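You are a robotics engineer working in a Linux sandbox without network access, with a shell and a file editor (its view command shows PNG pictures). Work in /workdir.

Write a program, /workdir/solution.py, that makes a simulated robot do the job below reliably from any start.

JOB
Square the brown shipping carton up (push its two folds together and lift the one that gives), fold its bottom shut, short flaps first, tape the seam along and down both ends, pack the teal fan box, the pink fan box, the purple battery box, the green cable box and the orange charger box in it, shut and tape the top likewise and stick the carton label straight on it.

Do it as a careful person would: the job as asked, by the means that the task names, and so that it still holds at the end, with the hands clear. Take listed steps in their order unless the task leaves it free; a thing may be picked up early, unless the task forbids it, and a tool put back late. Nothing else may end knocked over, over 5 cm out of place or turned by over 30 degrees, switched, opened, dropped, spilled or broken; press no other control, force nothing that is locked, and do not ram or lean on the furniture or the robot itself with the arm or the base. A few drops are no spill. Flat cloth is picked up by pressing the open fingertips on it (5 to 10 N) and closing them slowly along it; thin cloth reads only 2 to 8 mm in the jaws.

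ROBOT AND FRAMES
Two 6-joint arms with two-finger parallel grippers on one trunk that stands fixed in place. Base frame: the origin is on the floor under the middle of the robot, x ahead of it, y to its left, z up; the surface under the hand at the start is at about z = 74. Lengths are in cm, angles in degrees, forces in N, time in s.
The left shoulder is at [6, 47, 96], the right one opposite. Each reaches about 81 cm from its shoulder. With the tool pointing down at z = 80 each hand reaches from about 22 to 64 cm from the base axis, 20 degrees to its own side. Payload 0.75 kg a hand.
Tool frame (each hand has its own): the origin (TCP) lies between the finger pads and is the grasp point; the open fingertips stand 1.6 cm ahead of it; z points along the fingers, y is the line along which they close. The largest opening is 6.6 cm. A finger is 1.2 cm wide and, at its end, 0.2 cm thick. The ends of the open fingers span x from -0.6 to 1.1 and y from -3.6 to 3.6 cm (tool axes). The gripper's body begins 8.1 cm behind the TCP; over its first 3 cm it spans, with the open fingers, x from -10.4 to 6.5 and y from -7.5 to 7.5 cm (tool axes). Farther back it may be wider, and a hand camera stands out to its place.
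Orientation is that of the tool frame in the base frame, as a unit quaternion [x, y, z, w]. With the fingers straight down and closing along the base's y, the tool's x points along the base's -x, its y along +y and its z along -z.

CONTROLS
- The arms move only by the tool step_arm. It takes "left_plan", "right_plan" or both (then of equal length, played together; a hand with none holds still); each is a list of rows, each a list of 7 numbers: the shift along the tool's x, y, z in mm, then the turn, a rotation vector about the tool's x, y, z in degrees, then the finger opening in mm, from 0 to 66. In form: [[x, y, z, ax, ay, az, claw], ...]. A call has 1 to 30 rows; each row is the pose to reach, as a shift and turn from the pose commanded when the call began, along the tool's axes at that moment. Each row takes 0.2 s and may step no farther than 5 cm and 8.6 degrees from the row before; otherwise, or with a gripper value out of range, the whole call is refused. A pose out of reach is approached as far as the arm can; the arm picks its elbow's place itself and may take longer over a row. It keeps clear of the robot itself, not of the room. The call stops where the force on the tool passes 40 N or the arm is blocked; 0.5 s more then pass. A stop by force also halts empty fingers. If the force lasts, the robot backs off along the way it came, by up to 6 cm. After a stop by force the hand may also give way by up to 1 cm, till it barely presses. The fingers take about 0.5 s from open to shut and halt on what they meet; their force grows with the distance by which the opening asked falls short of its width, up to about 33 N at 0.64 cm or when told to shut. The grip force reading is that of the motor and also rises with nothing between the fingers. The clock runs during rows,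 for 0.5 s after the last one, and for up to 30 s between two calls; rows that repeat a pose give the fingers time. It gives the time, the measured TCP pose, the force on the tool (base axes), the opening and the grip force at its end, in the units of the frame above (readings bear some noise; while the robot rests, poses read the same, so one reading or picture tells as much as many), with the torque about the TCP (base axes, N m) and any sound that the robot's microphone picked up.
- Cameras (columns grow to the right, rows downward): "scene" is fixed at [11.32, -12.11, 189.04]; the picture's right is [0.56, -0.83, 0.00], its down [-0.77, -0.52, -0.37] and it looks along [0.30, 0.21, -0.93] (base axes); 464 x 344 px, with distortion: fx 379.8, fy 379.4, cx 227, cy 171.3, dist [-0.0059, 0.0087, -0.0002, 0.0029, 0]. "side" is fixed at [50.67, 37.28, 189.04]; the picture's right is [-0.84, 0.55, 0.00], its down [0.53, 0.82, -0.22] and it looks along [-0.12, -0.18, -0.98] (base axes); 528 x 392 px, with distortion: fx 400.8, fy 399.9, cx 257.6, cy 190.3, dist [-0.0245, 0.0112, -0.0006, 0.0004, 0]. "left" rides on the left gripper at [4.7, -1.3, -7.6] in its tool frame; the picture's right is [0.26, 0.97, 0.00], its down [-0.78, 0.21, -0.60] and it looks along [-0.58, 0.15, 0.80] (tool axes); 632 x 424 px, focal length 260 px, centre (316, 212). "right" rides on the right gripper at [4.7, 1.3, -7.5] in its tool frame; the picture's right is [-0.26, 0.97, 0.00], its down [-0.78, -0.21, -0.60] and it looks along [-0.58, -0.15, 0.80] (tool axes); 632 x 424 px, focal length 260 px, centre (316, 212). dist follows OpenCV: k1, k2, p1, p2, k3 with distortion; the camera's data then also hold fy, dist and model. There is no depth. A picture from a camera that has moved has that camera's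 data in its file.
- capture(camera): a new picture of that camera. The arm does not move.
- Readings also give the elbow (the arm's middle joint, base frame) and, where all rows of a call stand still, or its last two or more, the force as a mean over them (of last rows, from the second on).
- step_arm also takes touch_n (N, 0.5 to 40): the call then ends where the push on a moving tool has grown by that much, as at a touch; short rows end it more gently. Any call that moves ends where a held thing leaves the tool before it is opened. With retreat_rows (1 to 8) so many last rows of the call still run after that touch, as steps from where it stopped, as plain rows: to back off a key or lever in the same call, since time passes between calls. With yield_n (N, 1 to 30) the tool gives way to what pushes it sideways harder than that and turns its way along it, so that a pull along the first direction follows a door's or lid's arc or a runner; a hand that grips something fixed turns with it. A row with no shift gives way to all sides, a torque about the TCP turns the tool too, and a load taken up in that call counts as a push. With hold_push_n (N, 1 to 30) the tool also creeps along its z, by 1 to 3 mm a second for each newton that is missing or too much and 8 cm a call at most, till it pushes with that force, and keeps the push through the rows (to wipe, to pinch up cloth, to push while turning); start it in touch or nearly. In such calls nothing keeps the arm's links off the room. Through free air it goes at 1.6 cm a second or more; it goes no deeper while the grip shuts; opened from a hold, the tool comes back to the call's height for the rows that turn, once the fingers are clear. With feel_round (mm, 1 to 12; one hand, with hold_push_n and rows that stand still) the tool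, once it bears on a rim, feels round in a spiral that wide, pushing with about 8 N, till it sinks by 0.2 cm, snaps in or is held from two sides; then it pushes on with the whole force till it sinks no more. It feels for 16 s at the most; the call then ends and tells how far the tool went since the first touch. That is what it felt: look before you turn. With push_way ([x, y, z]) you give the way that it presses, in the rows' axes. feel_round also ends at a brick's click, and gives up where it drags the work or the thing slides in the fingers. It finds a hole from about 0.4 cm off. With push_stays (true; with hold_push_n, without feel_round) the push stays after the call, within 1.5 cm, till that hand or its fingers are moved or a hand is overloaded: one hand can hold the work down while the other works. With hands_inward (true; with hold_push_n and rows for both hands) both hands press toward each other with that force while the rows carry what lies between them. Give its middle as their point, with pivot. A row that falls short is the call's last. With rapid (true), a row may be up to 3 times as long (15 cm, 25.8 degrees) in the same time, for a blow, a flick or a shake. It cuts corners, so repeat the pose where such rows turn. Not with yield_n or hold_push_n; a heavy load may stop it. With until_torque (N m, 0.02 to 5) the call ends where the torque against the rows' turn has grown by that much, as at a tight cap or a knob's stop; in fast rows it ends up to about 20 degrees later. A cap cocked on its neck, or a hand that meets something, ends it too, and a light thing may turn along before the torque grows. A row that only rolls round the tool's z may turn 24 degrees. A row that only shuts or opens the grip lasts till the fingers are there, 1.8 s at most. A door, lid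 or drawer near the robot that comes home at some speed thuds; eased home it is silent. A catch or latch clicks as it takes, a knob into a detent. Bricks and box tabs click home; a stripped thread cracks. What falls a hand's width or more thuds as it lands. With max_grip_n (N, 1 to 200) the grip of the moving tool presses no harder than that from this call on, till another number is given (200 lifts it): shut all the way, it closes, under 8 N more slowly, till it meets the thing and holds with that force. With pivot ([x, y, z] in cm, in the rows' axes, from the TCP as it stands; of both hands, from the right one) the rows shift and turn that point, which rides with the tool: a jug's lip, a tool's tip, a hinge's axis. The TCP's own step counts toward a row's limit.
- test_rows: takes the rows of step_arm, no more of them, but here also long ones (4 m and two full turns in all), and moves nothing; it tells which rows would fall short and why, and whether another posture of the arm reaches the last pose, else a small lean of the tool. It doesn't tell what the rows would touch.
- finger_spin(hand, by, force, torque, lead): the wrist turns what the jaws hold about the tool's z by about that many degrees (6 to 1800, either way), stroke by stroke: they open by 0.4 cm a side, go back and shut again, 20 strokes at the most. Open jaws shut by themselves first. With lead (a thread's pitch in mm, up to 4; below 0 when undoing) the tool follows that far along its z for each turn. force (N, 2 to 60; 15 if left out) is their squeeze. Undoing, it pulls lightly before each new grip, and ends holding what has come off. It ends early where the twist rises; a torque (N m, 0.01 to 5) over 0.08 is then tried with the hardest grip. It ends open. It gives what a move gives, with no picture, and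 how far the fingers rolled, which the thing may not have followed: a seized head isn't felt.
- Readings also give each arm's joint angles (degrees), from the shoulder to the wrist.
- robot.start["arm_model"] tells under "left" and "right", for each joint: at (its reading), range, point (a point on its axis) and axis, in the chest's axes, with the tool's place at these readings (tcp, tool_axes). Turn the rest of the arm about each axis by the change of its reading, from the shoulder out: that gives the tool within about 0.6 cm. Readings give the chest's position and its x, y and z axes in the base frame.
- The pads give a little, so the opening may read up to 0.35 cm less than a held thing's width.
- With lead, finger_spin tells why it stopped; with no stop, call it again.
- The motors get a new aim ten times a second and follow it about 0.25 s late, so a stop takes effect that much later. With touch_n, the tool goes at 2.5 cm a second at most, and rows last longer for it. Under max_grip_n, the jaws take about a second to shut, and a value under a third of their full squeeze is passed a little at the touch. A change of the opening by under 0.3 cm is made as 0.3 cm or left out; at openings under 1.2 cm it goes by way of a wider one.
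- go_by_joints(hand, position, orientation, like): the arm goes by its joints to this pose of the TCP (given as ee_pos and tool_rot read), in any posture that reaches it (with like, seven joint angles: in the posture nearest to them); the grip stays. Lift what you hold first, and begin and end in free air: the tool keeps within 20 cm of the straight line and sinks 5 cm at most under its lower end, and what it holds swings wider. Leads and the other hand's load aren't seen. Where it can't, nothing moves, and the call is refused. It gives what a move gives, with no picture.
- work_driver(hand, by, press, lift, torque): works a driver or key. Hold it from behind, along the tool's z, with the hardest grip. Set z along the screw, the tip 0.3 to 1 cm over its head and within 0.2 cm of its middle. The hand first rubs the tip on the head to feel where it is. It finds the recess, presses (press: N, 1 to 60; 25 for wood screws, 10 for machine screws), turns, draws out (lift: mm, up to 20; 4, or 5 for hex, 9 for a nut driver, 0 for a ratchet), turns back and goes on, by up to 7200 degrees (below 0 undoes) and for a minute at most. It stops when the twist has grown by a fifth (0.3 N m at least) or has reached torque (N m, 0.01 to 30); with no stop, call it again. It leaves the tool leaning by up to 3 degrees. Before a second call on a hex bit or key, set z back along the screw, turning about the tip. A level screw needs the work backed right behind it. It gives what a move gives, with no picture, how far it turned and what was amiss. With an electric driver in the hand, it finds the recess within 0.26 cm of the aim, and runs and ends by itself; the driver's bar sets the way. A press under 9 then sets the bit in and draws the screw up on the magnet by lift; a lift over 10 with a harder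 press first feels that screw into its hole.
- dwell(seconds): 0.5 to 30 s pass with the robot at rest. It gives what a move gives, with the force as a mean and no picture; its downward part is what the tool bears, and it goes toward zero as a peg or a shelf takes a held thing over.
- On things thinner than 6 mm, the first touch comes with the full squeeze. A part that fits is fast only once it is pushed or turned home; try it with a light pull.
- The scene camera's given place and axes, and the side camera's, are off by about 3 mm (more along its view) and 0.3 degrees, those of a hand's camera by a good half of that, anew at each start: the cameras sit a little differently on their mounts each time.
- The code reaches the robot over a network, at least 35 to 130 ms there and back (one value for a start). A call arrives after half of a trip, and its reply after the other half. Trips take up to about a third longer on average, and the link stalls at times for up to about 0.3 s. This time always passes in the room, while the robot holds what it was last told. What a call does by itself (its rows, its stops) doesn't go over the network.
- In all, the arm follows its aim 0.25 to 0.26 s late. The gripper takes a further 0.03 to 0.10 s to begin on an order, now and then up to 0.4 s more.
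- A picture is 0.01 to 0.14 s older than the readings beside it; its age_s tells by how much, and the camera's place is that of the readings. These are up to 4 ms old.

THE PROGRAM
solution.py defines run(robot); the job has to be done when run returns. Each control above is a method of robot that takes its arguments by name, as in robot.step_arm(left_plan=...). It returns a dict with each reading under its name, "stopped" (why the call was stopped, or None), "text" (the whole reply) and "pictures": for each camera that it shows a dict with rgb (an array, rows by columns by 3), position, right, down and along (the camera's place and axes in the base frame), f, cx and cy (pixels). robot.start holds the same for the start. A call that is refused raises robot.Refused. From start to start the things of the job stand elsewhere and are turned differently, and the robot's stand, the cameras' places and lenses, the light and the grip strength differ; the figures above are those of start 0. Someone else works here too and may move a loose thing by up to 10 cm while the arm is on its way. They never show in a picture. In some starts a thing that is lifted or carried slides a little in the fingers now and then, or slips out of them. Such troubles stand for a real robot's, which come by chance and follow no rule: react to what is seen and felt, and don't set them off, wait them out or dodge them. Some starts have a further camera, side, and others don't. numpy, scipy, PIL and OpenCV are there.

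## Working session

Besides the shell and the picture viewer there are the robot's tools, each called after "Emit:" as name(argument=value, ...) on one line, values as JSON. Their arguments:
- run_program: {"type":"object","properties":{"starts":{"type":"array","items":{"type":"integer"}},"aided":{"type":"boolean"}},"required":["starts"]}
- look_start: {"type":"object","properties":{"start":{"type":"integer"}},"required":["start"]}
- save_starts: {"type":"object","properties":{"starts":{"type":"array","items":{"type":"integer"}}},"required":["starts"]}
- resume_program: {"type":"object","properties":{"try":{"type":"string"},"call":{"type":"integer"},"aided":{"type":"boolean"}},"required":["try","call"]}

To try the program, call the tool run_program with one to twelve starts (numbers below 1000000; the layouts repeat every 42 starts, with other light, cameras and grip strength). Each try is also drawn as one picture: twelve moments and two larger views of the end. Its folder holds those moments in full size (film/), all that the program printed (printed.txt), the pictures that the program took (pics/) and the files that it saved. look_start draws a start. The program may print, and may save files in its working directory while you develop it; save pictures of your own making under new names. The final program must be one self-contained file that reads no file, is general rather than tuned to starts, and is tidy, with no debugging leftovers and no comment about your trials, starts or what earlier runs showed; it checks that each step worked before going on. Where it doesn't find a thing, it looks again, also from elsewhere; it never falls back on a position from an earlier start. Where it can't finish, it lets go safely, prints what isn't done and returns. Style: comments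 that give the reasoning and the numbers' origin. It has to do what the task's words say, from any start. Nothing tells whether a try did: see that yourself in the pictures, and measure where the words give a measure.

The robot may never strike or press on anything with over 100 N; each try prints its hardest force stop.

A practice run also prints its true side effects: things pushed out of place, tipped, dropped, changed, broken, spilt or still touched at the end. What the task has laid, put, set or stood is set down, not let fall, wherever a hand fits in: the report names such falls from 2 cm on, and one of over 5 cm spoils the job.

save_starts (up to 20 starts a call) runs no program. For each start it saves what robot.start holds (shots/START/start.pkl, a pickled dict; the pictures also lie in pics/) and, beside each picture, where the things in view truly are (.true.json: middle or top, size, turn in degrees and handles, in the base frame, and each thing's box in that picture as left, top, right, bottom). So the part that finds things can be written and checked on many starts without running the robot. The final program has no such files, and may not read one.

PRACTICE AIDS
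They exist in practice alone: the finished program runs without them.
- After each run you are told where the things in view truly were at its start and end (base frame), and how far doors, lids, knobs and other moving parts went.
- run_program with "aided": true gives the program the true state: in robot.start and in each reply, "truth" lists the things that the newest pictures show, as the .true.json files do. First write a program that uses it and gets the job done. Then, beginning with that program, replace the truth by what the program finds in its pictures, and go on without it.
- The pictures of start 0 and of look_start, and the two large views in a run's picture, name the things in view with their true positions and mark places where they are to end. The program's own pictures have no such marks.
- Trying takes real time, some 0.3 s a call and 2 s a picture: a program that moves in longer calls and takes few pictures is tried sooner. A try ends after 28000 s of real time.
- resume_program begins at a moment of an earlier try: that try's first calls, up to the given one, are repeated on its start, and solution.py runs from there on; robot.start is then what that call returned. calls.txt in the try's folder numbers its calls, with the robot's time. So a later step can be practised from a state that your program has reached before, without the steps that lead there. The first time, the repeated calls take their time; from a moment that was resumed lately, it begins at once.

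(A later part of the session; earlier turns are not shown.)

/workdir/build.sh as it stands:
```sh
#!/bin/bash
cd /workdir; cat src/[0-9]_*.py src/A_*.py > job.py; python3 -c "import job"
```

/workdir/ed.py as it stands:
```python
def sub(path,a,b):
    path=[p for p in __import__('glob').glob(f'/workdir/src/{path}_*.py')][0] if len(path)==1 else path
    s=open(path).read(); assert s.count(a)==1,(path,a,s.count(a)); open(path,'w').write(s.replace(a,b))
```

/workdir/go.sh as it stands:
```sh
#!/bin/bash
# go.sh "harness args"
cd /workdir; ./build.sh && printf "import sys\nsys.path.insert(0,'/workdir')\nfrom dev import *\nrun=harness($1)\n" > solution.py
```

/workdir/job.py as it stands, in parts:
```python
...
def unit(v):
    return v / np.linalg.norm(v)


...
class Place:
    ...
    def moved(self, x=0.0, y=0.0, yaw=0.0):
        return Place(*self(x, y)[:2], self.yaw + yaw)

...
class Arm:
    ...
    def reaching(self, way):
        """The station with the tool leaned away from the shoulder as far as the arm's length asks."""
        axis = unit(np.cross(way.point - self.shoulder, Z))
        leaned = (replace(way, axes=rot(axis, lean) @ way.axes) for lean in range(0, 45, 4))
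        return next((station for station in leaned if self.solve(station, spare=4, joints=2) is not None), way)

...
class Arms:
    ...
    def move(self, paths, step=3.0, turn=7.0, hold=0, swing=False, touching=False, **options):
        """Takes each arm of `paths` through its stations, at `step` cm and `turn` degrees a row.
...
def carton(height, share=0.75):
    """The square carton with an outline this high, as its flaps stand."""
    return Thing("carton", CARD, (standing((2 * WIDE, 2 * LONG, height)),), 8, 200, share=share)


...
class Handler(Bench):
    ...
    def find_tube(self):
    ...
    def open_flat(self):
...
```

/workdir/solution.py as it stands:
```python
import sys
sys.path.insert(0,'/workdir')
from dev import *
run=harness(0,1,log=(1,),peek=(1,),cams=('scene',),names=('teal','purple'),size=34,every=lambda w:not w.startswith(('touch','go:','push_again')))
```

```bash
cd /workdir && cat src/4_bench.py && cat dev.py | head -170 && ls runs | tail -5 && cat runs/163_start212/log.txt | cut -c1-220
```

```text
# ---------------------------------------------------------------------------------------------
# The bench: what stands where
# ---------------------------------------------------------------------------------------------

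def looking(target, axes, distance):
    """Has the target in the half of the hand camera's picture that the fingers leave free."""
    return Way(target, axes, OPEN, at=vec(4.7, 0, -7.6) + distance * vec(-sin(17), 0, cos(17)))


class Bench:
    """Finds the things and keeps their places."""

    def __init__(self, robot):
        self.arms = Arms(robot)
        self.eyes = Eyes(robot, self.arms)
        self.left, self.right = self.both = self.arms.both
        self.move = self.arms.move
        self.carton = self.angle = self.spot = self.gun = self.label = None
        self.twist = 0.0
        self.boxes = {}
        self.seen = None, []
        self.taping = None  # while the tape gun is out of its place: the height of the seam
        self.folded = False  # whether the long flaps that are up have been down once

    def lookout(self, arm, back=0):
        """High and to the side of the carton, looking at it and hiding little from the fixed cameras."""
        return looking(vec(37, 4, 80), pointing(-70 * arm.side, 62), 47 + back)

    def withdraw(self, *arms):
        away = [arm for arm in arms if np.abs(arm.aim - arm.joints(self.lookout(arm))).max() > 0.1]
        if away:
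            self.move({arm: self.lookout(arm) for arm in away}, step=4, turn=8, swing=True)

    def lift(self, arm):
        """Takes the hand straight up, until what it holds is over the carton's flaps."""
        way = replace(arm.way, push=0 * Z)
        heights = np.linspace(0, max(TABLE + OVER_FLAPS + 3 - (way.tcp + way.axes @ TIP)[2], 0), 5)
        path = [arm.reaching(way.shifted(height * Z)) for height in heights[1:]]
        if any(arm.solve(station) is None for station in path):
            path = arm.stiff_wristed(path[-1])
        self.move({arm: path}, step=2.5)

    def views(self, *arms):
        """From the fixed cameras and these hands; the last ones again if no arm has moved since."""
        if self.seen[0] != (self.arms.calls, arms):
            self.seen = (self.arms.calls, arms), self.eyes.room() + [self.eyes.hand(arm) for arm in arms]
        return list(self.seen[1])

    def sweep(self, arm):
        """Views of this arm's side of the table, and along the carton's far side, for what the fixed cameras miss."""
        inward = pointing(-80 * arm.side, 70)
        for x, y, axes in ((31, 38, DOWN), (48, 34, DOWN), (56, 12, inward), (56, 2, inward), (44, 16, DOWN), (27, 20, DOWN)):
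            self.move({arm: looking(vec(x, y * arm.side, TABLE), axes, 42)}, step=4, turn=8, swing=True)
            yield self.eyes.hand(arm)

    def seek(self, thing, arm, views, allowed=lambda points: True):
        """The thing's place, if need be after looking from elsewhere."""
        place = thing.search(views, allowed)
        if place is None:
            views = list(self.sweep(arm))
            place = thing.search(views + self.eyes.room(), allowed)
            self.withdraw(arm)
        if place is None:
            raise Trouble(f"the {thing.name} is nowhere to be seen")
        return place

    def seek_box(self, colour, views):
        """The orange box is nearly the colour of the carton and of the leaflet's drawings; it is not sought near them."""
        def allowed(points):
            x, y, off = points[..., 0], points[..., 1], np.abs(self.carton.local(points)[..., :2])
            if colour == "orange":
                return (off > vec(*FLAT[:2]) / 2 + 0.7).any(-1) & (y > 8) & ((x < self.far) | (y > 28))
            return (off > (WIDE, LONG)).any(-1) & (y > -15)

        return self.seek(BOXES[colour], self.left, views, allowed)

    def seek_gun(self, views):
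        return self.seek(GUN, self.right, views, lambda points: points[..., 1] < 5)

    def seek_label(self, views):
        return self.seek(LABEL, self.right, views, lambda points: points[..., 1] < -18)

    def survey(self):
        """Calibrates the arms, lines the fixed cameras up with them on the flat carton, and finds all things."""
        self.arms.zero(*self.both)
        self.eyes.calibrate()
        self.withdraw(*self.both)
        views = self.views(*self.both)
        rough = self.seek(FLAT_CARTON, self.right, views)
        self.carton = FLAT_CARTON.refine(views[-2:], rough) or rough
        self.eyes.line_up(views, CARD, placed(self.carton, *FLAT_CARTON.parts))
        self.move({arm: looking(vec(41, 38 * arm.side, TABLE), DOWN, 45) for arm in self.both},
                  step=4, turn=8, swing=True)
        views += [self.eyes.hand(arm) for arm in self.both]
        self.measure_table(views)
        self.gun, self.label = self.seek_gun(views), self.seek_label(views)
        self.boxes = {colour: self.seek_box(colour, views) for colour in BOXES}
        self.withdraw(*self.both)

    def measure_table(self, views):
        """The table's near edge, the wall 5 cm beyond its left end, and the leaflet's foot behind the carton."""
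        grid = table_grid(0)
        green = np.max([view.sample(view.mask("table"), grid) for view in views[-2:]], axis=0)
        self.near = grid[np.argmax(green.mean(1) > 0.1), 0, 0]
        self.wall = grid[0, green.mean(0) > 0.1, 1].max(initial=55) + 5
        steepest = min(views[:len(self.eyes.fixed)], key=lambda view: view.axes[2, 2])
        paper = cv2.blur(steepest.sample(steepest.mask("white"), grid), (9, 3)) > 0.6
        paper &= (grid[..., 0] > 45) & (np.abs(grid[..., 1] - 5) < 20)
        self.far = grid[paper, 0].min(initial=76)

    def gap(self, points):
        """How far each point is from the loose things and the leaflet."""
        blocks = [*gun_blocks(self.gun), feeder_block(self.label),
                  *(Block(place, SIZES[colour]) for colour, place in self.boxes.items())]
        return np.min([self.far - points[..., 0], *(b.gap(points) for b in blocks)], axis=0)

    def roomiest(self, places, points, margin, cost):
        """The cost and the cheapest of these places, where the points keep their margin or come nearest to it."""
        turns = {yaw: points @ rot(Z, yaw).T for yaw in {place.yaw for place in places}}
        lack = np.maximum(margin - self.gap(np.array([turns[p.yaw] + (p.x, p.y, TABLE) for p in places])), 0).max(1)
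        costs = 20 * lack + [cost(place) for place in places]
        return costs.min(), places[costs.argmin()]

    def find_carton(self, thing, *arms, spread=(3, 3, 10)):
        """Looks, also with these hands, where the carton was left, then as far around as someone may have moved it."""
        self.withdraw(*arms)
        for attempt in range(3):
            views = self.views(*arms)
            place = thing.refine(views, self.carton, spread)
            if place is None or place.distance(self.carton) > 3:
                place = thing.refine(views, thing.refine(views, self.carton, (12, 12, 30)) or self.carton, spread)
            if place:
                self.carton = replace(place, yaw=self.carton.yaw + wrap(place.yaw - self.carton.yaw, 180))
                return views
            if arms:
                self.move({arm: self.lookout(arm, 3 + 3 * attempt) for arm in arms}, swing=True)
        raise Trouble("the carton does not look as it should by now")

    def approach(self, arm, thing, place, hover, seek):
        """Hovers over the thing until a look from there finds it right under the hand."""
        for attempt in range(5):
            self.move({arm: hover(place)}, step=4, swing=True)
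            self.arms.settle(arm)
            found = thing.refine([self.eyes.hand(arm)], place)
            print('approach', thing.name, *(np.round(list(vars(p).values()), 2) for p in (place, found) if p))
            if found and found.distance(place) < 1.5:
                hover(found)
                return found
            if found is None:
                self.withdraw(arm)
            place = found or seek(self.views(arm))
        raise Trouble(f"the {thing.name} is not found from near by")
"""development harness: logging, checkpoints, peeks"""
import sys,pickle,glob,os,time,traceback,inspect
sys.path.insert(0,'/workdir')
import job
from job import *
from PIL import Image,ImageDraw
np.set_printoptions(precision=1,suppress=True,linewidth=200)
import builtins
def print(*a,**k):
    with open('log.txt','a') as fh: builtins.print(*a,file=fh,**k)
job.print=print
class Proxy:
    def __init__(s,robot,n=0): s._r=robot; s.n=n; s.start=robot.start; s.last=robot.start; s.truth=robot.start.get('truth',[]); s.Refused=robot.Refused; s.clock=0; s.pics=[]
    def __getattr__(s,k):
        if k.startswith('_'): raise AttributeError(k)
        fn=getattr(s._r,k)
        def call(**kw):
            r=fn(**kw); s.n+=1; s.kw=kw; s.truth=r.get('truth',s.truth); s.clock=r.get('clock',s.clock)
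            if k!='capture':
                s.last=r
                odd={a[:40]:str(b)[:60] for a,b in r.items() if any(w in a for w in('reach','stopped in','heard','left the','slid'))}
                if odd: print('   !',s.n,odd,*([[(f(r[h+'_ee_pos']),f(r[h+'_ft_force'],0)) for h in ('left','right')]] if set(odd)!={'heard'} else []))
            return r
        return call
    def __getstate__(s): return {'n':s.n}
def f(v,n=1): return ' '.join(f'{x:.{n}f}' for x in v)
def state(truth,names=()):
    out=[]
    for t in truth:
        n=t['name'].replace('brown shipping carton','').strip()
        if 'now' in t:
            if abs(t['now'])>0.5 and not ('wall' in n and abs(t['now']-90)<3) and not ('bottom' in n and abs(t['now']-90)<1): out.append(''.join(w[0] for w in n.split())+f"{t['now']:.0f}")
        elif n=='': out.append(f"C[{f(t['centre'])}]{t['yaw']:.0f}/{t['tilt']}")
        elif 'gun' in n and 'gun' in names and 'handles' in t:
            c=np.array(t['centre']); d=c-np.array(t['handles'][0]); h=rot(Z,t['yaw'])@X
            phi=-np.degrees(np.arctan2(d[2],d@h))+10.95; cs,sn=cos(phi),sin(phi)
            out.append(f"gun[{f(c)}]{t['yaw']:.0f}/{t.get('tilt')} roller[{f(c+14.1*(h*cs-Z*sn)-5*(h*sn+Z*cs))}]{phi:.0f}")
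        elif any(w in n for w in names): out.append(f"{n.split()[0]}[{f(t.get('centre',t.get('top')))}]{t['yaw']:.0f}/{t.get('tilt')}")
    return ' '.join(sorted(out))
def harness(first=0,last=99,ckpt=None,peek=(),log=(),cams=None,names=(),custom=None,pre=None,size=30,every=lambda w:True,follow=False,skip=(),retry=True):
    def run(robot):
        P=Proxy(robot)
        if ckpt:
            J=pickle.load(open(glob.glob(f'/workdir/runs/{ckpt}/ck{first}.pkl')[0],'rb')); P.n=J.arms.robot.n
            J.arms.robot=J.eyes.robot=P
            off=max(np.linalg.norm(a.reading[0]-robot.start[a.name+'_ee_pos']) for a in J.both)
            print('resumed, hands off by',round(off,2),state(P.truth))
            for a in J.both: a.way=Way(**vars(a.way)); a.adrift=False
            J.taping=None
            J.arms.take(robot.start); J.wall=getattr(J,'wall',65)
            if off>0.4 and not any(a.way.push.any() for a in J.both): J.arms.zero(*J.both)
        else: J=Job(P)
        cur=[first]; shots=[]; move=Arms.move; grip=Arms.grip
        def note(arms,where):
            with open('all.txt','a') as fh: builtins.print(f'#{P.n} {where}',*[f"{a.name[0].upper()} p[{f(a.here(a.way.at).point)}] e[{f(a.here(a.way.at).point-a.way.point)}] P[{f(a.way.push,0)}] F[{f(a.force,0)}] o{a.opening:.2f} s[{f(a.sag)}]" for a in arms],file=fh)
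            if cur[0] not in log and cur[0] not in peek or not every(where): return
            if cur[0] in peek:
                for c in cams or J.eyes.fixed:
                    v=View(P.capture(camera=c)['pictures'][c],1)
                    if c in J.eyes.fixed and J.carton:
                        px,d=v.project((list(arms)[-1].here().point if follow else J.carton(0,0,12))[None]); r=size*v.focal[0]/d[0]; u,w=px[0]
                        im=Image.fromarray(v.rgb).crop((u-r,w-r*.8,u+r,w+r*.8)).resize((300,240),Image.BICUBIC)
                    else: im=Image.fromarray(v.rgb).resize((300,240))
                    ImageDraw.Draw(im).text((2,2),f'{P.n} {where}',fill=(255,255,0)); shots.append(im)
            print(f'#{P.n} {where}',*[f"{a.name[0].upper()} {'p['+f(a.here(a.way.at).point)+'] ' if a.load else ''}e[{f(a.here(a.way.at).point-a.way.point)}] F[{f(a.force,0)}] o{a.opening:.1f}" for a in arms],'|',state(P.truth,names))
        def caller():
            fr=inspect.stack()[2]; return f'{fr.function}:{fr.lineno}'
        def moved(self,paths,*a,**k):
            w=caller()
            try: move(self,paths,*a,**k)
            finally:
                if not w.startswith(('withdraw','settle')): note(list(paths),w)
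        def gripped(self,claw,*arms,**k): w=caller(); grip(self,claw,*arms,**k); note(arms,w)
        Arms.move=moved; Arms.grip=gripped; J.move=J.arms.move
        hand,room=Eyes.hand,Eyes.room; views=[]
        def keep(v): views.append((cur[0],P.n,{k:x for k,x in vars(v).items() if k not in('masks','sums','hsv')},P.truth))
        def hand2(self,arm): v=hand(self,arm); keep(v); return v
        def room2(self): V=room(self); [keep(v) for v in V]; return V
        Eyes.hand,Eyes.room=hand2,room2
        def failed(e):
            W=Image.new('RGB',(1264,848))
            for j,c in enumerate(robot.start['pictures']): W.paste(Image.fromarray(P.capture(camera=c)['pictures'][c]['rgb']).resize((632,424)),(j%2*632,j//2*424))
            W.save(f'fail{P.n}.png')
            print('FAILED in',cur[0],'call',P.n,repr(e)[:90],state(P.truth,names),[f'{t.name}:{t.lineno}' for t in traceback.extract_tb(e.__traceback__)[1:] if t.name not in('moved','gripped')])
        try:
            if pre: pre(J)
            if custom: custom(J,P)
            for i,(name,step) in enumerate(J.steps()):
                if i<first or i>last or custom or i in skip: continue
                cur[0]=i; t=time.process_time()
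                def watched():
                    try: step()
                    except (Trouble,robot.Refused) as e: failed(e); raise
                if not (J.attempt(name,watched) if retry else watched() or 1): print('GAVE UP'); break
                c=J.carton; print(f'== {i} {name}: call {P.n} t={P.clock:.0f} cpu={time.process_time()-t:.0f} carton {c.x:.1f} {c.y:.1f} {c.yaw:.0f} |',state(P.truth,names))
                mv=J.move; J.move=None; pickle.dump(J,open(f'ck{i+1}.pkl','wb')); J.move=mv
        except Exception as e:
            failed(e)
        finally:
            Arms.move,Arms.grip,Eyes.hand,Eyes.room=move,grip,hand,room
            pickle.dump(views,open('views.pkl','wb'))
            for k in range(0,len(shots),24):
                S=shots[k:k+24]; W=Image.new('RGB',(300*min(6,len(S)),240*-(-len(S)//6)))
                for j,im in enumerate(S): W.paste(im,(j%6*300,j//6*240))
                W.save(f'peek{k//24}.png')
    return run
def load_views(run):
    out=[]
    for step,n,d,T in pickle.load(open(glob.glob(f'/workdir/runs/{run}/views.pkl')[0],'rb')):
        v=View.__new__(View); v.__dict__.update(d,sums={},step=step,n=n,truth=T); out.append(v)
    return out
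def quick_top(J):
    J.find_carton(OPEN_CARTON,*J.both); J.dip=3; J.choose_spot(38.5,5.4); J.stand_up(5.4,90); J.find_carton(OPEN_CARTON,*J.both)
    J.shut(10.4); J.first_strip(10.4)
162_start218
162_start219
162_start220
162_start221
163_start212
== 0 finding the things: call 26 t=32 cpu=4 carton 38.5 4.9 1 | C[39.0 14.0 74.2]-90/0 bw178 lw2 purple[31.0 32.2 75.2]0/0 rw2 teal[48.0 33.5 77.3]0/0
roomiest [38.5  4.9  0.3] -3 0.0
#35 prise:1109 L e[-0.1 -0.1 -0.1] F[-2 1 1] o0.0 R e[-0.1 0.1 0.0] F[-3 -2 1] o0.0 | bw178 lw2 purple[31.0 32.2 75.2]0/0 teal[48.0 33.5 77.3]0/0
   ! 36 {'stopped in row 10 (left hand)': 'the force on the tool changed by as much as was asked; the c'} [('35.9 27.9 75.8', '-2 0 3'), ('35.9 -17.3 77.9', '0 0 -1')]
   ! 37 {'stopped in row 4 (left hand)': 'the force on the tool changed by as much as was asked; the c'} [('36.4 27.8 75.8', '-2 0 4'), ('35.9 -17.3 77.9', '0 1 -0')]
   ! 38 {'stopped in row 14 (right hand)': 'the force on the tool changed by as much as was asked; the c'} [('36.4 27.8 75.8', '1 -1 -1'), ('36.5 -17.1 75.6', '-2 -1 4')]
   ! 39 {'stopped in row 6 (right hand)': 'the force on the tool changed by as much as was asked; the c'} [('36.4 27.8 75.8', '0 0 0'), ('36.9 -16.9 75.7', '-2 -1 0')]
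#41 prise:1114 L e[0.4 -0.1 0.4] F[3 -1 -4] o0.0 R e[0.3 0.1 0.5] F[3 4 -3] o0.0 | bw178 lw2 purple[31.0 32.2 75.2]0/0 teal[48.1 33.5 77.3]0/0
#43 prise:1114 L e[-0.1 0.0 -0.1] F[1 0 3] o0.0 R e[0.0 -0.1 0.0] F[-0 0 2] o0.0 | bw178 lw2 purple[31.0 32.2 75.2]0/0 teal[48.1 33.5 77.3]0/0
level [ 0.  -0.2]
#45 prise:1117 R e[-0.2 0.3 0.1] F[-2 -9 2] o0.0 | bw178 lw2 purple[31.0 32.2 75.2]0/0 teal[48.1 33.5 77.3]0/0
apart 43.63817592534501
apart 43.304782555166625
apart 40.019659040757105
#52 prise:1127 R e[0.2 0.0 -0.1] F[0 0 -4] o0.0 | bw170 lw10 purple[31.0 32.2 75.2]0/0 teal[48.1 33.5 77.3]0/0
#54 open_up:1139 L e[0.1 -0.0 0.1] F[4 -3 -2] o0.0 R e[0.1 0.0 0.2] F[1 2 -2] o6.6 | bw170 lw10 purple[31.0 32.2 75.2]0/0 teal[48.1 33.5 77.3]0/0
#56 open_up:1139 L e[0.0 -0.1 0.0] F[1 -0 2] o0.0 R e[0.0 -0.0 0.2] F[1 1 2] o6.6 | bw170 lw10 purple[31.0 32.2 75.2]0/0 teal[48.1 33.5 77.3]0/0
#58 open_up:1139 L e[-0.2 -0.0 0.0] F[-3 0 2] o0.0 R e[-0.1 -0.1 0.0] F[1 -1 3] o6.6 | bw170 lw10 purple[31.0 32.2 75.2]0/0 teal[48.1 33.5 77.3]0/0
#60 open_up:1144 L e[0.5 0.4 -0.1] F[0 7 -1] o0.0 R e[0.3 -0.2 -0.1] F[-4 -10 1] o6.6 | C[39.7 3.4 74.5]-89/1 bw100 lw80 purple[31.0 32.2 75.2]0/0 teal[48.1 33.5 77.3]0/0
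#62 open_up:1148 R e[0.2 -0.2 -0.2] F[-2 -6 11] o6.6 | C[39.9 3.3 74.2]-89/0 bw100 lw80 purple[31.0 32.2 75.2]0/0 teal[48.1 33.5 77.3]0/0
#64 open_up:1150 L e[-0.0 0.4 -0.2] F[0 -1 -3] o0.0 | C[39.9 3.4 74.2]-89/0 bw100 lw80 purple[31.0 32.2 75.2]0/0 teal[48.1 33.5 77.3]0/0
#66 overbend:1161 L e[-0.4 -0.2 -0.2] F[-5 4 -2] o0.0 | C[39.9 3.4 74.2]-89/0 bw100 lw80 purple[31.0 32.2 75.2]0/0 teal[48.1 33.5 77.3]0/0
#68 overbend:1162 L e[0.2 0.2 -0.2] F[1 -1 13] o0.0 | C[39.9 3.4 74.2]-89/0 bw100 lw80 purple[31.0 32.2 75.2]0/0 teal[48.1 33.5 77.3]0/0
#70 overbend:1164 L e[0.2 0.3 -0.9] F[4 -5 0] o0.0 R e[-0.8 0.1 -1.0] F[-3 -4 1] o6.6 | C[40.5 13.8 74.2]-94/0 bw158 lw22 purple[31.0 32.2 75.2]0/0 teal[48.1 33.5 77.3]0/0
#72 overbend:1167 R e[0.1 0.1 -0.4] F[4 4 1] o6.6 | C[40.5 13.8 74.2]-94/0 bw158 ftf1 lw22 purple[31.0 32.2 75.2]0/0 teal[48.1 33.5 77.3]0/0
#74 overbend:1168 L e[0.3 0.1 -0.1] F[4 -4 -2] o0.0 | C[40.5 13.8 74.2]-94/0 bw158 ftf1 lw22 purple[31.0 32.2 75.2]0/0 teal[48.1 33.5 77.3]0/0
#77 overbend:1170 L e[0.2 0.1 -0.3] F[0 -0 -2] o0.0 | C[40.5 13.8 74.2]-94/0 bw158 lw22 purple[31.0 32.2 75.2]0/0 teal[48.1 33.5 77.3]0/0
tube [40.  13.6 -3.8 21.6]
#84 open_up:1139 L e[0.1 -0.0 -0.1] F[1 -1 2] o0.0 R e[-0.4 -0.2 0.1] F[-2 -2 1] o6.6 | C[40.5 13.8 74.2]-94/0 bw158 lw22 purple[31.0 32.2 75.2]0/0 rw22 teal[48.1 33.5 77.3]0/0
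#86 open_up:1139 L e[-0.0 -0.4 0.2] F[-0 -1 4] o0.0 R e[0.1 -0.1 0.2] F[-0 1 2] o6.6 | C[40.5 13.8 74.2]-94/0 bw158 lw22 purple[31.0 32.2 75.2]0/0 rw22 teal[48.1 33.5 77.3]0/0
#88 open_up:1139 L e[-0.0 0.1 -0.1] F[-1 -0 5] o0.0 R e[-0.1 0.1 0.1] F[0 0 1] o6.6 | C[40.5 13.8 74.2]-94/0 bw158 lw22 purple[31.0 32.2 75.2]0/0 rw22 teal[48.2 34.4 77.3]-5/0
#90 open_up:1144 L e[0.3 0.7 -0.3] F[0 6 -0] o0.0 R e[0.1 0.1 -0.1] F[-4 -9 1] o6.6 | C[40.1 3.7 74.4]-93/1 bw101 lw79 purple[31.0 32.2 75.2]0/0 rw79 teal[48.2 33.7 77.3]-1/0
#92 open_up:1148 R e[0.2 0.0 -0.2] F[-1 -4 12] o6.6 | C[40.2 3.6 74.2]-93/0 bw100 lw80 purple[31.0 32.2 75.2]0/0 rw80 teal[48.2 33.7 77.3]-1/0
#94 open_up:1150 L e[0.2 0.6 -0.4] F[1 -1 -2] o0.0 | C[40.2 3.7 74.2]-93/0 bw100 lw80 purple[31.0 32.2 75.2]0/0 rw80 teal[48.2 33.7 77.3]-1/0
#96 overbend:1161 L e[-0.3 -0.2 -0.1] F[-4 5 -1] o0.0 | C[40.2 3.7 74.2]-93/0 bw100 lw80 purple[31.0 32.2 75.2]0/0 rw80 teal[48.2 33.7 77.3]-1/0
#98 overbend:1162 L e[0.2 0.3 -0.3] F[1 -2 12] o0.0 | C[40.2 3.7 74.2]-93/0 bw100 lw80 purple[31.0 32.2 75.2]0/0 rw80 teal[48.2 33.7 77.3]-1/0
#100 overbend:1164 L e[0.2 0.3 -1.1] F[4 -4 -1] o0.0 R e[-0.6 -0.0 -1.2] F[-3 -6 -1] o6.6 | C[41.9 16.4 74.6]-98/2 bw126 lbf1 lw54 purple[31.0 32.6 75.2]-3/0 rw54 teal[48.2 33.7 77.3]-1/0
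#102 overbend:1167 R e[0.1 0.3 -0.5] F[4 4 0] o6.6 | C[42.1 16.5 74.2]-97/0 bw158 ftf1 lbf1 lw22 purple[31.0 32.6 75.2]-3/0 teal[48.2 33.7 77.3]-1/0
#104 overbend:1168 L e[0.2 0.1 -0.2] F[5 -2 -1] o0.0 | C[42.1 16.5 74.2]-97/0 bw158 ftf1 lbf1 lw22 purple[31.0 32.6 75.2]-3/0 rw22 teal[48.2 33.7 77.3]-1/0
#107 overbend:1170 L e[0.2 0.1 -0.4] F[0 -0 -2] o0.0 | C[42.1 16.5 74.2]-97/0 bw158 lbf1 lw22 purple[31.0 32.6 75.2]-3/0 rw22 teal[48.2 33.7 77.3]-1/0
tube [41.7 16.4 -7.1 21.5]
#114 open_up:1139 L e[-0.4 0.1 -0.4] F[-2 0 1] o0.0 R e[-0.3 -0.1 -0.1] F[-3 -3 0] o6.6 | C[42.1 16.5 74.2]-97/0 bw158 lbf1 lw22 purple[31.0 32.6 75.2]-3/0 rw22 teal[48.2 33.7 77.3]-1/0
   ! 115 {'stopped in row 4 (left hand)': 'the force on the tool passed its limit at 40 N (the readings'} [('41.3 30.1 80.9', '1 0 0'), ('35.6 -10.2 85.2', '-0 1 -4')]
#116 open_up:1139 L e[0.0 0.0 0.0] F[1 0 0] o0.0 R e[0.0 0.0 0.0] F[-0 1 -4] o6.6 | C[42.1 16.5 74.2]-97/0 bw158 lbf1 lw22 purple[31.0 32.6 75.2]-3/0 rw22 teal[48.3 33.8 77.3]-1/0
FAILED in 1 call 120 Trouble('the arm was stopped: stopped in row 4 (left hand): the force on the tool passed i C[42.1 16.5 74.2]-97/0 bw158 lbf1 lw22 purple[31.0 32.6 75.2]-3/0 rw22 teal[48.3 33.8 77.3]-1/0 ['square:120
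While squaring the carton, the arm was stopped: stopped in row 4 (left hand): the force on the tool passed its limit at 40 N (the readings are from after the stop); the commanded pose is now the measured one.
#122 back_off:2108 L e[0.0 -0.1 0.1] F[1 -1 3] o0.6 | C[42.1 16.5 74.2]-97/0 bw158 lbf1 lw22 purple[31.0 32.6 75.2]-3/0 rw22 teal[48.3 33.8 77.3]-1/0
#124 back_off:2110 L e[0.2 0.0 -0.0] F[1 -1 -4] o0.6 | C[42.1 16.5 74.2]-97/0 bw158 lbf1 lw22 purple[31.0 32.6 75.2]-3/0 rw22 teal[48.3 33.9 77.3]-2/0
#126 lift:897 L e[0.1 0.2 0.1] F[1 -0 -3] o0.6 | C[42.1 16.5 74.2]-97/0 bw158 lw22 purple[31.0 32.6 75.2]-3/0 rw22 teal[48.3 33.9 77.3]-2/0
#128 back_off:2108 R e[0.1 0.1 0.3] F[1 1 -3] o6.6 | C[42.1 16.5 74.2]-97/0 bw158 lw22 purple[31.0 32.6 75.2]-3/0 rw22 teal[48.3 33.9 77.3]-2/0
#130 back_off:2110 R e[0.2 -0.0 0.8] F[1 0 -2] o6.6 | C[42.1 16.5 74.2]-97/0 bw158 lw22 purple[31.0 32.6 75.2]-3/0 rw22 teal[48.3 33.9 77.3]-2/0
#132 lift:897 R e[0.1 -0.1 0.8] F[0 -0 -3] o6.6 | C[42.1 16.5 74.2]-97/0 bw158 lbf1 lw22 purple[31.0 32.6 75.2]-3/0 rw22 teal[48.3 33.9 77.3]-2/0
tube [41.7 16.4 -7.1 21.5]
#139 open_up:1139 L e[-0.3 0.2 -0.3] F[-4 2 1] o0.0 R e[-0.0 0.2 -0.1] F[-4 -3 0] o6.6 | C[42.1 16.5 74.2]-97/0 bw158 lbf1 lw22 purple[31.0 32.6 75.2]-3/0 rw22 teal[48.3 33.9 77.3]-2/0
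#141 open_up:1139 L e[0.5 -0.6 0.6] F[-0 -1 10] o0.0 R e[0.3 0.1 0.1] F[0 1 2] o6.6 | C[42.1 16.5 74.2]-97/0 bw158 lbf1 lw22 purple[31.0 32.6 75.2]-3/0 rw22 teal[48.6 35.0 77.3]-8/0
#143 open_up:1139 L e[0.0 -0.0 -0.0] F[-1 -1 7] o0.0 R e[-0.1 0.1 0.0] F[0 0 2] o6.6 | C[42.1 16.5 74.2]-97/0 bw158 lbf1 lw22 purple[31.0 32.6 75.2]-3/0 rw22 teal[48.9 36.6 77.3]-10/0
   ! 144 {'stopped in row 17 (left hand)': 'the force on the tool passed its limit at 45 N (the readings'} [('40.4 17.8 78.0', '-3 -0 7'), ('35.6 -8.7 92.8', '1 0 2')]
#145 open_up:1144 L e[0.0 0.0 0.0] F[-3 -0 7] o0.0 R e[0.0 0.0 0.0] F[1 0 2] o6.6 | C[41.2 4.1 74.4]-98/1 bw103 lbf1 lw77 purple[31.0 32.8 75.2]-4/0 rw77 teal[48.7 30.8 78.2]8/24
FAILED in 1 call 149 Trouble('the arm was stopped: stopped in row 17 (left hand): the force on the tool passed  C[41.2 4.1 74.4]-98/1 bw103 lbf1 lw77 purple[31.0 32.8 75.2]-4/0 rw77 teal[48.7 30.8 78.2]8/24 ['square:1201
While squaring the carton, the arm was stopped: stopped in row 17 (left hand): the force on the tool passed its limit at 45 N (the readings are from after the stop); the commanded pose is now the measured one.
#151 back_off:2108 L e[0.0 0.2 -0.1] F[0 1 4] o0.6 | C[41.1 4.1 74.3]-98/1 bw102 lbf1 lw78 purple[31.0 32.8 75.2]-4/0 rw78 teal[48.7 30.9 78.2]8/23
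#153 back_off:2110 L e[0.2 0.3 -0.6] F[3 -3 -3] o0.6 | C[42.2 9.1 75.3]-99/5 bw127 lbf1 lw53 purple[31.0 32.8 75.2]-4/0 rw53 teal[48.4 32.7 77.3]8/0
#155 lift:897 L e[0.1 0.5 -0.8] F[0 -1 -2] o0.6 | C[42.2 9.1 75.3]-99/5 bw127 lbf1 lw53 purple[31.0 32.8 75.2]-4/0 rw53 teal[48.4 32.7 77.3]8/0
#157 back_off:2108 R e[-0.1 -0.0 -0.2] F[0 0 0] o6.6 | C[42.2 9.1 75.3]-99/5 bw127 lbf1 lw53 purple[31.0 32.8 75.2]-4/0 rw53 teal[48.4 32.7 77.3]8/0
#159 back_off:2110 R e[-0.4 0.0 -1.6] F[1 0 -3] o6.6 | C[42.1 9.7 74.2]-100/0 bw159 lbf1 lw21 purple[31.0 32.8 75.2]-4/0 rw21 teal[48.4 32.7 77.3]8/0
#161 lift:897 R e[-0.4 0.0 -1.6] F[1 1 -3] o6.6 | C[42.1 9.7 74.2]-100/0 bw159 lbf1 lw21 purple[31.0 32.8 75.2]-4/0 rw21 teal[48.4 32.7 77.3]8/0
tube [ 41.8   9.4 -10.5  20.7]
#168 open_up:1139 L e[0.1 -0.0 -0.4] F[-4 1 1] o0.0 R e[0.1 0.2 -0.1] F[0 0 2] o6.6 | C[42.1 9.7 74.2]-100/0 bw159 lbf1 lw21 purple[31.0 32.8 75.2]-4/0 teal[48.4 32.7 77.3]8/0
#170 open_up:1139 L e[0.3 -0.0 -0.0] F[1 -1 3] o0.0 R e[-0.0 0.0 -0.1] F[0 1 3] o6.6 | C[42.1 9.7 74.2]-100/0 bw159 lbf1 lw21 purple[31.0 32.8 75.2]-4/0 teal[48.4 32.7 77.3]8/0
#172 open_up:1139 L e[0.0 0.0 -0.0] F[-1 1 5] o0.0 R e[0.1 0.1 0.0] F[-0 1 2] o6.6 | C[42.1 9.7 74.2]-100/0 bw159 lbf1 lw21 purple[31.0 32.8 75.2]-4/0 teal[48.4 32.7 77.3]8/0
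#174 open_up:1144 L e[0.4 0.3 0.0] F[2 7 4] o0.0 R e[0.1 -0.1 -0.0] F[-4 -9 1] o6.6 | C[41.4 3.4 74.5]-100/1 bw101 lbf1 lw79 purple[31.0 32.8 75.2]-4/0 teal[48.4 32.6 77.3]8/0
#176 open_up:1148 R e[0.1 -0.2 -0.2] F[-1 -6 11] o6.6 | C[41.4 3.4 74.2]-100/0 bw100 lbf1 lw80 purple[31.0 32.8 75.2]-4/0 teal[48.4 32.6 77.3]8/0
#178 open_up:1150 L e[-0.3 0.1 -0.3] F[0 0 -2] o0.0 | C[41.4 3.4 74.2]-100/0 bw100 lbf1 lw80 purple[31.0 32.8 75.2]-4/0 teal[48.4 32.9 77.3]6/0
#180 overbend:1161 L e[-0.6 -0.4 -0.2] F[-6 6 -2] o0.0 | C[41.4 3.4 74.2]-100/0 bw100 lbf1 lw80 purple[31.0 32.8 75.2]-4/0 teal[48.4 32.9 77.3]6/0
#182 overbend:1162 L e[0.2 0.3 -0.2] F[-0 0 9] o0.0 | C[41.4 3.4 74.2]-100/0 bw100 lbf1 lw80 purple[31.0 32.8 75.2]-4/0 teal[48.4 32.9 77.3]6/0
#184 overbend:1164 L e[0.1 0.2 -1.2] F[6 -5 0] o0.0 R e[-0.4 -0.2 -0.9] F[-4 -4 -0] o6.6 | C[44.0 13.6 74.2]-104/0 bw158 lbf1 lw22 purple[31.0 32.8 75.2]-4/0 teal[48.4 32.9 77.3]6/0
#186 overbend:1167 R e[0.0 -0.1 -0.3] F[4 5 -0] o6.6 | C[44.0 13.6 74.2]-104/0 bw158 ftf1 lbf1 lw22 purple[31.0 32.8 75.2]-4/0 teal[48.4 32.9 77.3]6/0
#188 overbend:1168 L e[0.5 0.0 -0.2] F[1 -1 1] o0.0 | C[44.0 13.6 74.2]-104/0 bw158 ftf1 lbf1 lw22 purple[31.0 32.8 75.2]-4/0 teal[48.4 32.9 77.3]6/0
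#191 overbend:1170 L e[0.1 0.1 -0.5] F[-3 3 -2] o0.0 | C[44.0 13.6 74.2]-104/0 bw158 lbf1 lw22 purple[31.0 32.8 75.2]-4/0 teal[48.4 32.9 77.3]6/0
tube [ 43.7  13.5 -13.5  21.9]
#198 open_up:1139 L e[0.3 0.1 -0.3] F[-4 1 1] o0.0 R e[-0.1 0.1 -0.3] F[-3 -3 0] o6.6 | C[44.0 13.6 74.2]-104/0 bw158 lbf1 lw22 purple[31.0 32.8 75.2]-4/0 rw22 teal[48.4 32.9 77.3]6/0
#200 open_up:1139 L e[0.4 -1.2 1.1] F[-2 -3 17] o0.0 R e[0.1 0.2 0.1] F[0 0 2] o6.6 | C[44.0 13.6 74.2]-104/0 bw158 lbf1 lw22 purple[31.0 32.8 75.2]-4/0 rw22 teal[48.4 32.9 77.3]6/0
#202 open_up:1139 L e[0.7 -1.8 2.3] F[-5 -8 36] o0.0 R e[0.1 -0.1 -0.1] F[-0 -0 1] o6.6 | C[44.0 13.6 74.2]-104/0 bw158 lbf1 lw22 purple[31.0 32.8 75.2]-4/0 rw22 teal[48.4 32.9 77.2]6/0
   ! 203 {'stopped in row 16 (left hand)': 'the force on the tool passed its limit at 42 N (the readings'} [('45.5 23.3 77.2', '1 0 5'), ('36.1 -10.3 91.7', '1 1 1')]
#204 open_up:1144 L e[0.0 0.0 0.0] F[1 0 5] o0.1 R e[0.0 0.0 0.0] F[1 1 1] o6.6 | C[45.2 12.8 78.8]-104/22 bw178 lw2 purple[31.0 32.8 75.2]-4/0 rw2 teal[48.3 33.0 77.3]6/0
FAILED in 1 call 208 Trouble('the arm was stopped: stopped in row 16 (left hand): the force on the tool passed  C[45.2 12.8 78.8]-104/22 bw178 lw2 purple[31.0 32.8 75.2]-4/0 rw2 teal[48.3 33.0 77.3]6/0 ['square:1201', 'o
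While squaring the carton, the arm was stopped: stopped in row 16 (left hand): the force on the tool passed its limit at 42 N (the readings are from after the stop); the commanded pose is now the measured one.
#210 back_off:2108 L e[0.2 0.1 0.1] F[0 1 3] o0.7 | C[45.2 12.6 78.5]-104/21 bw175 lw5 purple[31.0 32.8 75.2]-4/0 rw5 teal[48.3 33.0 77.3]6/0
#212 back_off:2110 L e[-0.2 0.8 -1.1] F[0 1 -4] o0.7 | C[45.0 12.2 77.0]-104/13 bw158 lw22 purple[31.0 32.8 75.2]-4/0 rw22 teal[48.3 33.0 77.3]6/0
#214 lift:897 L e[0.1 0.8 -1.2] F[0 -1 -3] o0.7 | C[45.0 12.2 76.9]-104/13 bw158 lw22 purple[31.0 32.8 75.2]-4/0 rw22 teal[48.3 33.0 77.3]6/0
#216 back_off:2108 R e[-0.1 0.0 -0.1] F[1 -0 -0] o6.6 | C[45.0 12.2 76.9]-104/13 bw158 lw22 purple[31.0 32.8 75.2]-4/0 rw22 teal[48.3 33.0 77.3]6/0
#218 back_off:2110 R e[0.1 -0.1 -0.2] F[0 1 -2] o6.6 | C[45.0 12.4 74.2]-104/0 bw178 lw2 purple[31.0 32.8 75.2]-4/0 rw2 teal[48.3 33.0 77.3]6/0
#220 lift:897 R e[-0.0 -0.2 -0.2] F[0 2 -2] o6.6 | C[45.0 12.4 74.2]-104/0 bw178 lw2 purple[31.0 32.8 75.2]-4/0 rw2 teal[48.3 33.0 77.3]6/0
GAVE UP
```

```bash
cd /workdir && sed -n 1,152p src/3_things.py
```

```text
# ---------------------------------------------------------------------------------------------
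# The things. Sizes are measured on them; each has its own frame, with heights above the table.
# ---------------------------------------------------------------------------------------------

def table_grid(height):
    """Points a cm apart over the part of the table that the hands reach."""
    x, y = np.meshgrid(np.arange(14.0, 76), np.arange(-56.0, 70), indexing="ij")
    return np.dstack([x, y, np.full_like(x, TABLE + height)])


@dataclass(frozen=True)
class Thing:
    name: str
    paint: tuple        # its colours, and those that show where it is not
    parts: tuple        # its coloured parts, each a convex cloud of points
    patch: float        # half the width of the first part, by which it is sought
    area: float         # cm2 of its colours that a clear view shows at least
    period: float = 180
    share: float = 0.75  # of the outline that has its colours at least
    plain: "Thing" = None  # the same with fewer colours; it keeps the fit off a neighbour that has the others

    def refine(self, views, guess, spread=(2, 2, 8)):
        """Its place near the guess, or None if what is there does not look like it."""
        rough = self.plain and self.plain.refine(views, guess, 3 * vec(*spread))
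        near = (rough or guess).moved
        place = near(*fit(views, self.paint, lambda *by: placed(near(*by), *self.parts), (0, 0, 0), spread))
        share, area = evidence(views, self.paint, placed(place, *self.parts))
        if share > self.share and area > self.area and place.distance(rough or place) < 1.5:
            return replace(place, yaw=wrap(place.yaw, self.period))
        return rough

    def search(self, views, allowed=lambda points: True):
        """Its place anywhere on the table. Steep views count most, as low ones smear it along their line."""
        middle = self.parts[0].mean(0)
        grid = table_grid(middle[2])
        seen = sum(view.sample(view.mask(*self.paint[0]), grid) * view.axes[2, 2] ** 2 for view in views)
        spots = cv2.GaussianBlur(seen, (0, 0), self.patch) - cv2.GaussianBlur(seen, (0, 0), 2 * self.patch)
        spots *= allowed(grid)
        for _ in range(3):
            spot = grid[np.unravel_index(spots.argmax(), spots.shape)]
            guesses = [Place(*spot[:2], yaw).moved(*-middle[:2]) for yaw in np.arange(0, self.period, 6)]
            guess = max(guesses, key=lambda place: cover(views, self.paint, placed(place, *self.parts)))
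            place = self.refine(views, guess, (1 + self.patch, 1 + self.patch, 15))
            if place:
                return place
            spots[np.linalg.norm(grid - spot, axis=2) < 2 * self.patch] = 0
        return None


def standing(size):
    return block(vec(*size), (0, 0, size[2] / 2))


FAN, SMALL, CHARGER = (18.4, 5.9, 6.6), (7.2, 4.0, 2.4), (7.0, 4.2, 3.4)
SIZES = dict(teal=FAN, pink=FAN, purple=SMALL, green=SMALL, orange=CHARGER)
BOXES = {colour: Thing(colour + " box", ((colour,), ("table",)), (standing(size),), size[1] / 2,
                       0.25 * size[0] * size[1]) for colour, size in SIZES.items()}

# From near by, over the dark table, a hand camera overexposes them, the orange one to a pale brown.
# A fan box then reaches out of the picture, so that the white leaflet could pass for one of its ends.
PALE_BOXES = {colour: replace(box, paint=(("brown" if colour == "orange" else colour, "white"), ("table",)),
                              plain=box if SIZES[colour] == FAN else None) for colour, box in BOXES.items()}

CARD = ("brown",), ("table", "white")
FLAT = 28.4, 42.7, 1.1
FLAT_CARTON = Thing("flat carton", CARD, (standing(FLAT),), 10, 400)

# The tape gun lies on its side, x from the handle to the nose; its roll's hub and its handle are red.
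GUN = Thing("tape gun", (("red",), ("table", "brown", "white")),
            (disc(3.7, (3.63, 0.85, 5.3)), block(vec(13.0, 2.15, 2.85), (-8.85, -1.8, 2.85))), 3, 35, 360)

# Its whole outline, for when it has fallen: handle, roll and the tape that runs to the nose.
GUN_PAINT = ("red", "brown"), ("table",)
GUN_PARTS = (GUN.parts[1], np.r_[disc(5.6, (3.6, 0.85, 0.5)), disc(5.6, (3.6, 0.85, 5.3))],
             block(vec(5.7, 4, 4.8), (12.5, -3.6, 2.9)))


def tumbled_gun(x, y, z, yaw, pitch, roll):
    """With the middle of its handle at this point, or as near to it as lets the gun rest on the table."""
    axes = rot(Z, yaw) @ rot(Y, pitch) @ rot(X, roll)
    parts = [(part - GUN_PARTS[0].mean(0)) @ axes.T for part in GUN_PARTS]
    resting = TABLE - np.vstack(parts)[:, 2].min()
    return [part + (x, y, np.clip(z, resting, resting + 1)) for part in parts]


LABEL_SIZE, LABEL_HEIGHT = vec(11.4, 7.6, 0), 7.5
LABEL = Thing("label", (("white",), ("table", "dark")), (block(LABEL_SIZE, (0, 0, LABEL_HEIGHT)),), 3, 40)

# The squared carton, x across it and y along its seams: half its outer size, and its panels.
WIDE, LONG, WALL, FLAP = 9.35, 12.9, 10.1, 9.15
BOARD = 0.35  # the card's thickness; the folds lie in its inner face
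BOTTOM, TOP = 19.4, 10.4  # height of the shut bottom while it stands on its top flaps, and of the shut top
OVER_FLAPS = BOARD + WALL + FLAP + 2.5


def upper_edge(side, angle):
    """Of the carton lying open toward the robot, its end walls at `angle` to the table (90 is square)."""
    across = 2 * (WIDE - BOARD)
    return vec(0, side * (LONG - BOARD + BOARD * sin(angle)) - across * cos(angle), 2 * BOARD + across * sin(angle))


def tube(x, y, yaw, angle):
    section = [vec(0, LONG, 0), vec(0, -LONG, 0), upper_edge(1, angle), upper_edge(-1, angle)]
    return placed(Place(x, y, yaw), np.array([p + X * k * (WALL / 2 + FLAP) for p in section for k in (-1, 0, 1)]))


def carton(height, share=0.75):
    """The square carton with an outline this high, as its flaps stand."""
    return Thing("carton", CARD, (standing((2 * WIDE, 2 * LONG, height)),), 8, 200, share=share)


def creased(top):
    """With only its long flaps standing."""
    flaps = (block(vec(BOARD, 2 * LONG, FLAP), (side * WIDE, 0, top + FLAP / 2 - BOARD)) for side in (-1, 1))
    return replace(carton(top, 0.5), parts=(*carton(top).parts, *flaps))


HEADSTAND, OPEN_CARTON = carton(WALL + 2 * FLAP, 0.4), carton(BOARD + WALL + FLAP, 0.5)


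@dataclass(frozen=True)
class Block:
    """Something to keep clear of."""
    place: Place
    size: tuple

    def gap(self, points):
        beyond = np.abs(self.place.local(points)) - vec(*self.size) * (0.5, 0.5, 1)
        return np.linalg.norm(np.maximum(beyond, 0), axis=-1) + np.minimum(beyond.max(-1), 0)


def gun_blocks(gun):
    """Handle, roll (as an eight-pointed star within its circle's reach) and nose."""
    return [Block(gun.moved(-8.0, -1.2), (14.8, 3.4, 4.3)), Block(gun.moved(12.5, -3.6), (5.7, 5.2, 5.6)),
            *(Block(gun.moved(3.63, 0.85, a), (10.9, 4.5, 5.8)) for a in (0, 45, 90, 135))]


def feeder_block(label):
    return Block(label.moved(2.6), (11.8, 12.0, LABEL_HEIGHT))


# The robot's own base plate and the arms' pedestals on it, with the margin that the robot keeps from them.
BASE = [Block(Place(0, 0), (35, 160, 9.7)), *(Block(Place(0, y), (35, 28, 14)) for y in (-47, 47))]
# The hand behind its fingers, in the tool's axes: their rail, the camera, the bracket opposite it, the wrist.
HAND_BODY = np.r_[block(vec(3.6, 15, 2.5), (0, 0, -9.35)), block(vec(2.3, 5, 2.2), (5.35, 0, -8.5)),
                  block(vec(4.9, 5.2, 4), (-7.95, 0, -11.5)), block(vec(6, 7, 6), (0, 0, -HAND))]


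def clearance(tcp, axes, blocks):
    return min(b.gap(tcp + HAND_BODY @ axes.T).min() for b in blocks)
```

```bash
cd /workdir && cat ed.py && python3 - <<'E'
from ed import sub
sub('5','''        def tip(arm, place, height, push=0 * Z):
            return arm.reaching(Way(place(0, 13 * arm.side, height), DOWN, 0, push))

        for attempt in range(3):
            now = self.carton
''','''        for attempt in range(3):
            now = self.carton
''')
sub('5','''            self.move({arm: tip(arm, now, 12) for arm in self.both}, swing=True)
            self.move({arm: tip(arm, now, 3) for arm in self.both})
            # The table's friction, about half the push, is added along the way.
            drag = {arm: 2.5 * unit(tip(arm, goal, 0).point - tip(arm, now, 0).point) - 5 * Z for arm in self.both}
            self.move({arm: [tip(arm, now, 1, -5 * Z), tip(arm, goal, 1, drag[arm]), tip(arm, goal, 1),
                             tip(arm, goal, 4), tip(arm, goal, 12)] for arm in self.both}, step=1)
            self.carton = goal
''','''            self.slide_flat(now, goal)
            self.carton = goal
''')
sub('5','''    def make_room(self, margin):
        """Slides the flat carton under two fingertips to where the hands fit in beside its folds."""
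''','''    def slide_flat(self, now, goal):
        """Presses the carton flat under two fingertips and slides its middle from one place to the other."""
        def tip(arm, place, height, push=0 * Z):
            return arm.reaching(Way(place(0, 13 * arm.side, height), DOWN, 0, push))

        self.move({arm: tip(arm, now, 14) for arm in self.both}, swing=True)
        self.move({arm: tip(arm, now, 3) for arm in self.both}, step=2, touching=self.angle is not None)
        # The table's friction, about half the push, is added along the way.
        drag = {arm: 2.5 * unit(tip(arm, goal, 0).point - tip(arm, now, 0).point) - 5 * Z for arm in self.both}
        self.move({arm: [tip(arm, now, 1, -5 * Z), tip(arm, goal, 1, drag[arm]), tip(arm, goal, 1),
                         tip(arm, goal, 4), tip(arm, goal, 14)] for arm in self.both}, step=1)

    def make_room(self, margin):
        """Slides the flat carton to where the hands fit in beside its folds."""
''')
sub('5','''                    self.carton = floor
                    return True
''','''                    self.carton = self.prised_at = floor
                    return True
''')
sub('5','''        for _ in range(5):
            if self.angle is not None:
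                self.find_tube()
            if self.angle is None:
                self.open_flat()
            if abs(self.angle - 90) < 9:
                return
            if self.angle < 65:
''','''        for _ in range(6):
            if self.angle is not None:
                self.find_tube()
            if self.angle is None:
                self.open_flat()
            if abs(self.angle - 90) < 9:
                return
            if self.angle < 35 and (self.carton.y > self.prised_at.y + 0.8 or abs(self.carton.yaw - self.prised_at.yaw) > 8):
                # It has sagged away from where the left hand fits in beside its fold.
                self.slide_flat(self.carton.moved(0, BOARD - WIDE), self.prised_at.moved(0, BOARD - WIDE - 1.5))
                self.carton = self.prised_at
                continue
            if self.angle < 65:
''')
sub('4','self.carton = self.angle = self.spot =','self.carton = self.angle = self.prised_at = self.spot =')
E
./go.sh "1,1,ckpt='163_start212',names=('teal','purple'),log=(1,),every=lambda w:w.startswith(('slide','overb'))"
```

```text
def sub(path,a,b):
    path=[p for p in __import__('glob').glob(f'/workdir/src/{path}_*.py')][0] if len(path)==1 else path
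    s=open(path).read(); assert s.count(a)==1,(path,a,s.count(a)); open(path,'w').write(s.replace(a,b))
```

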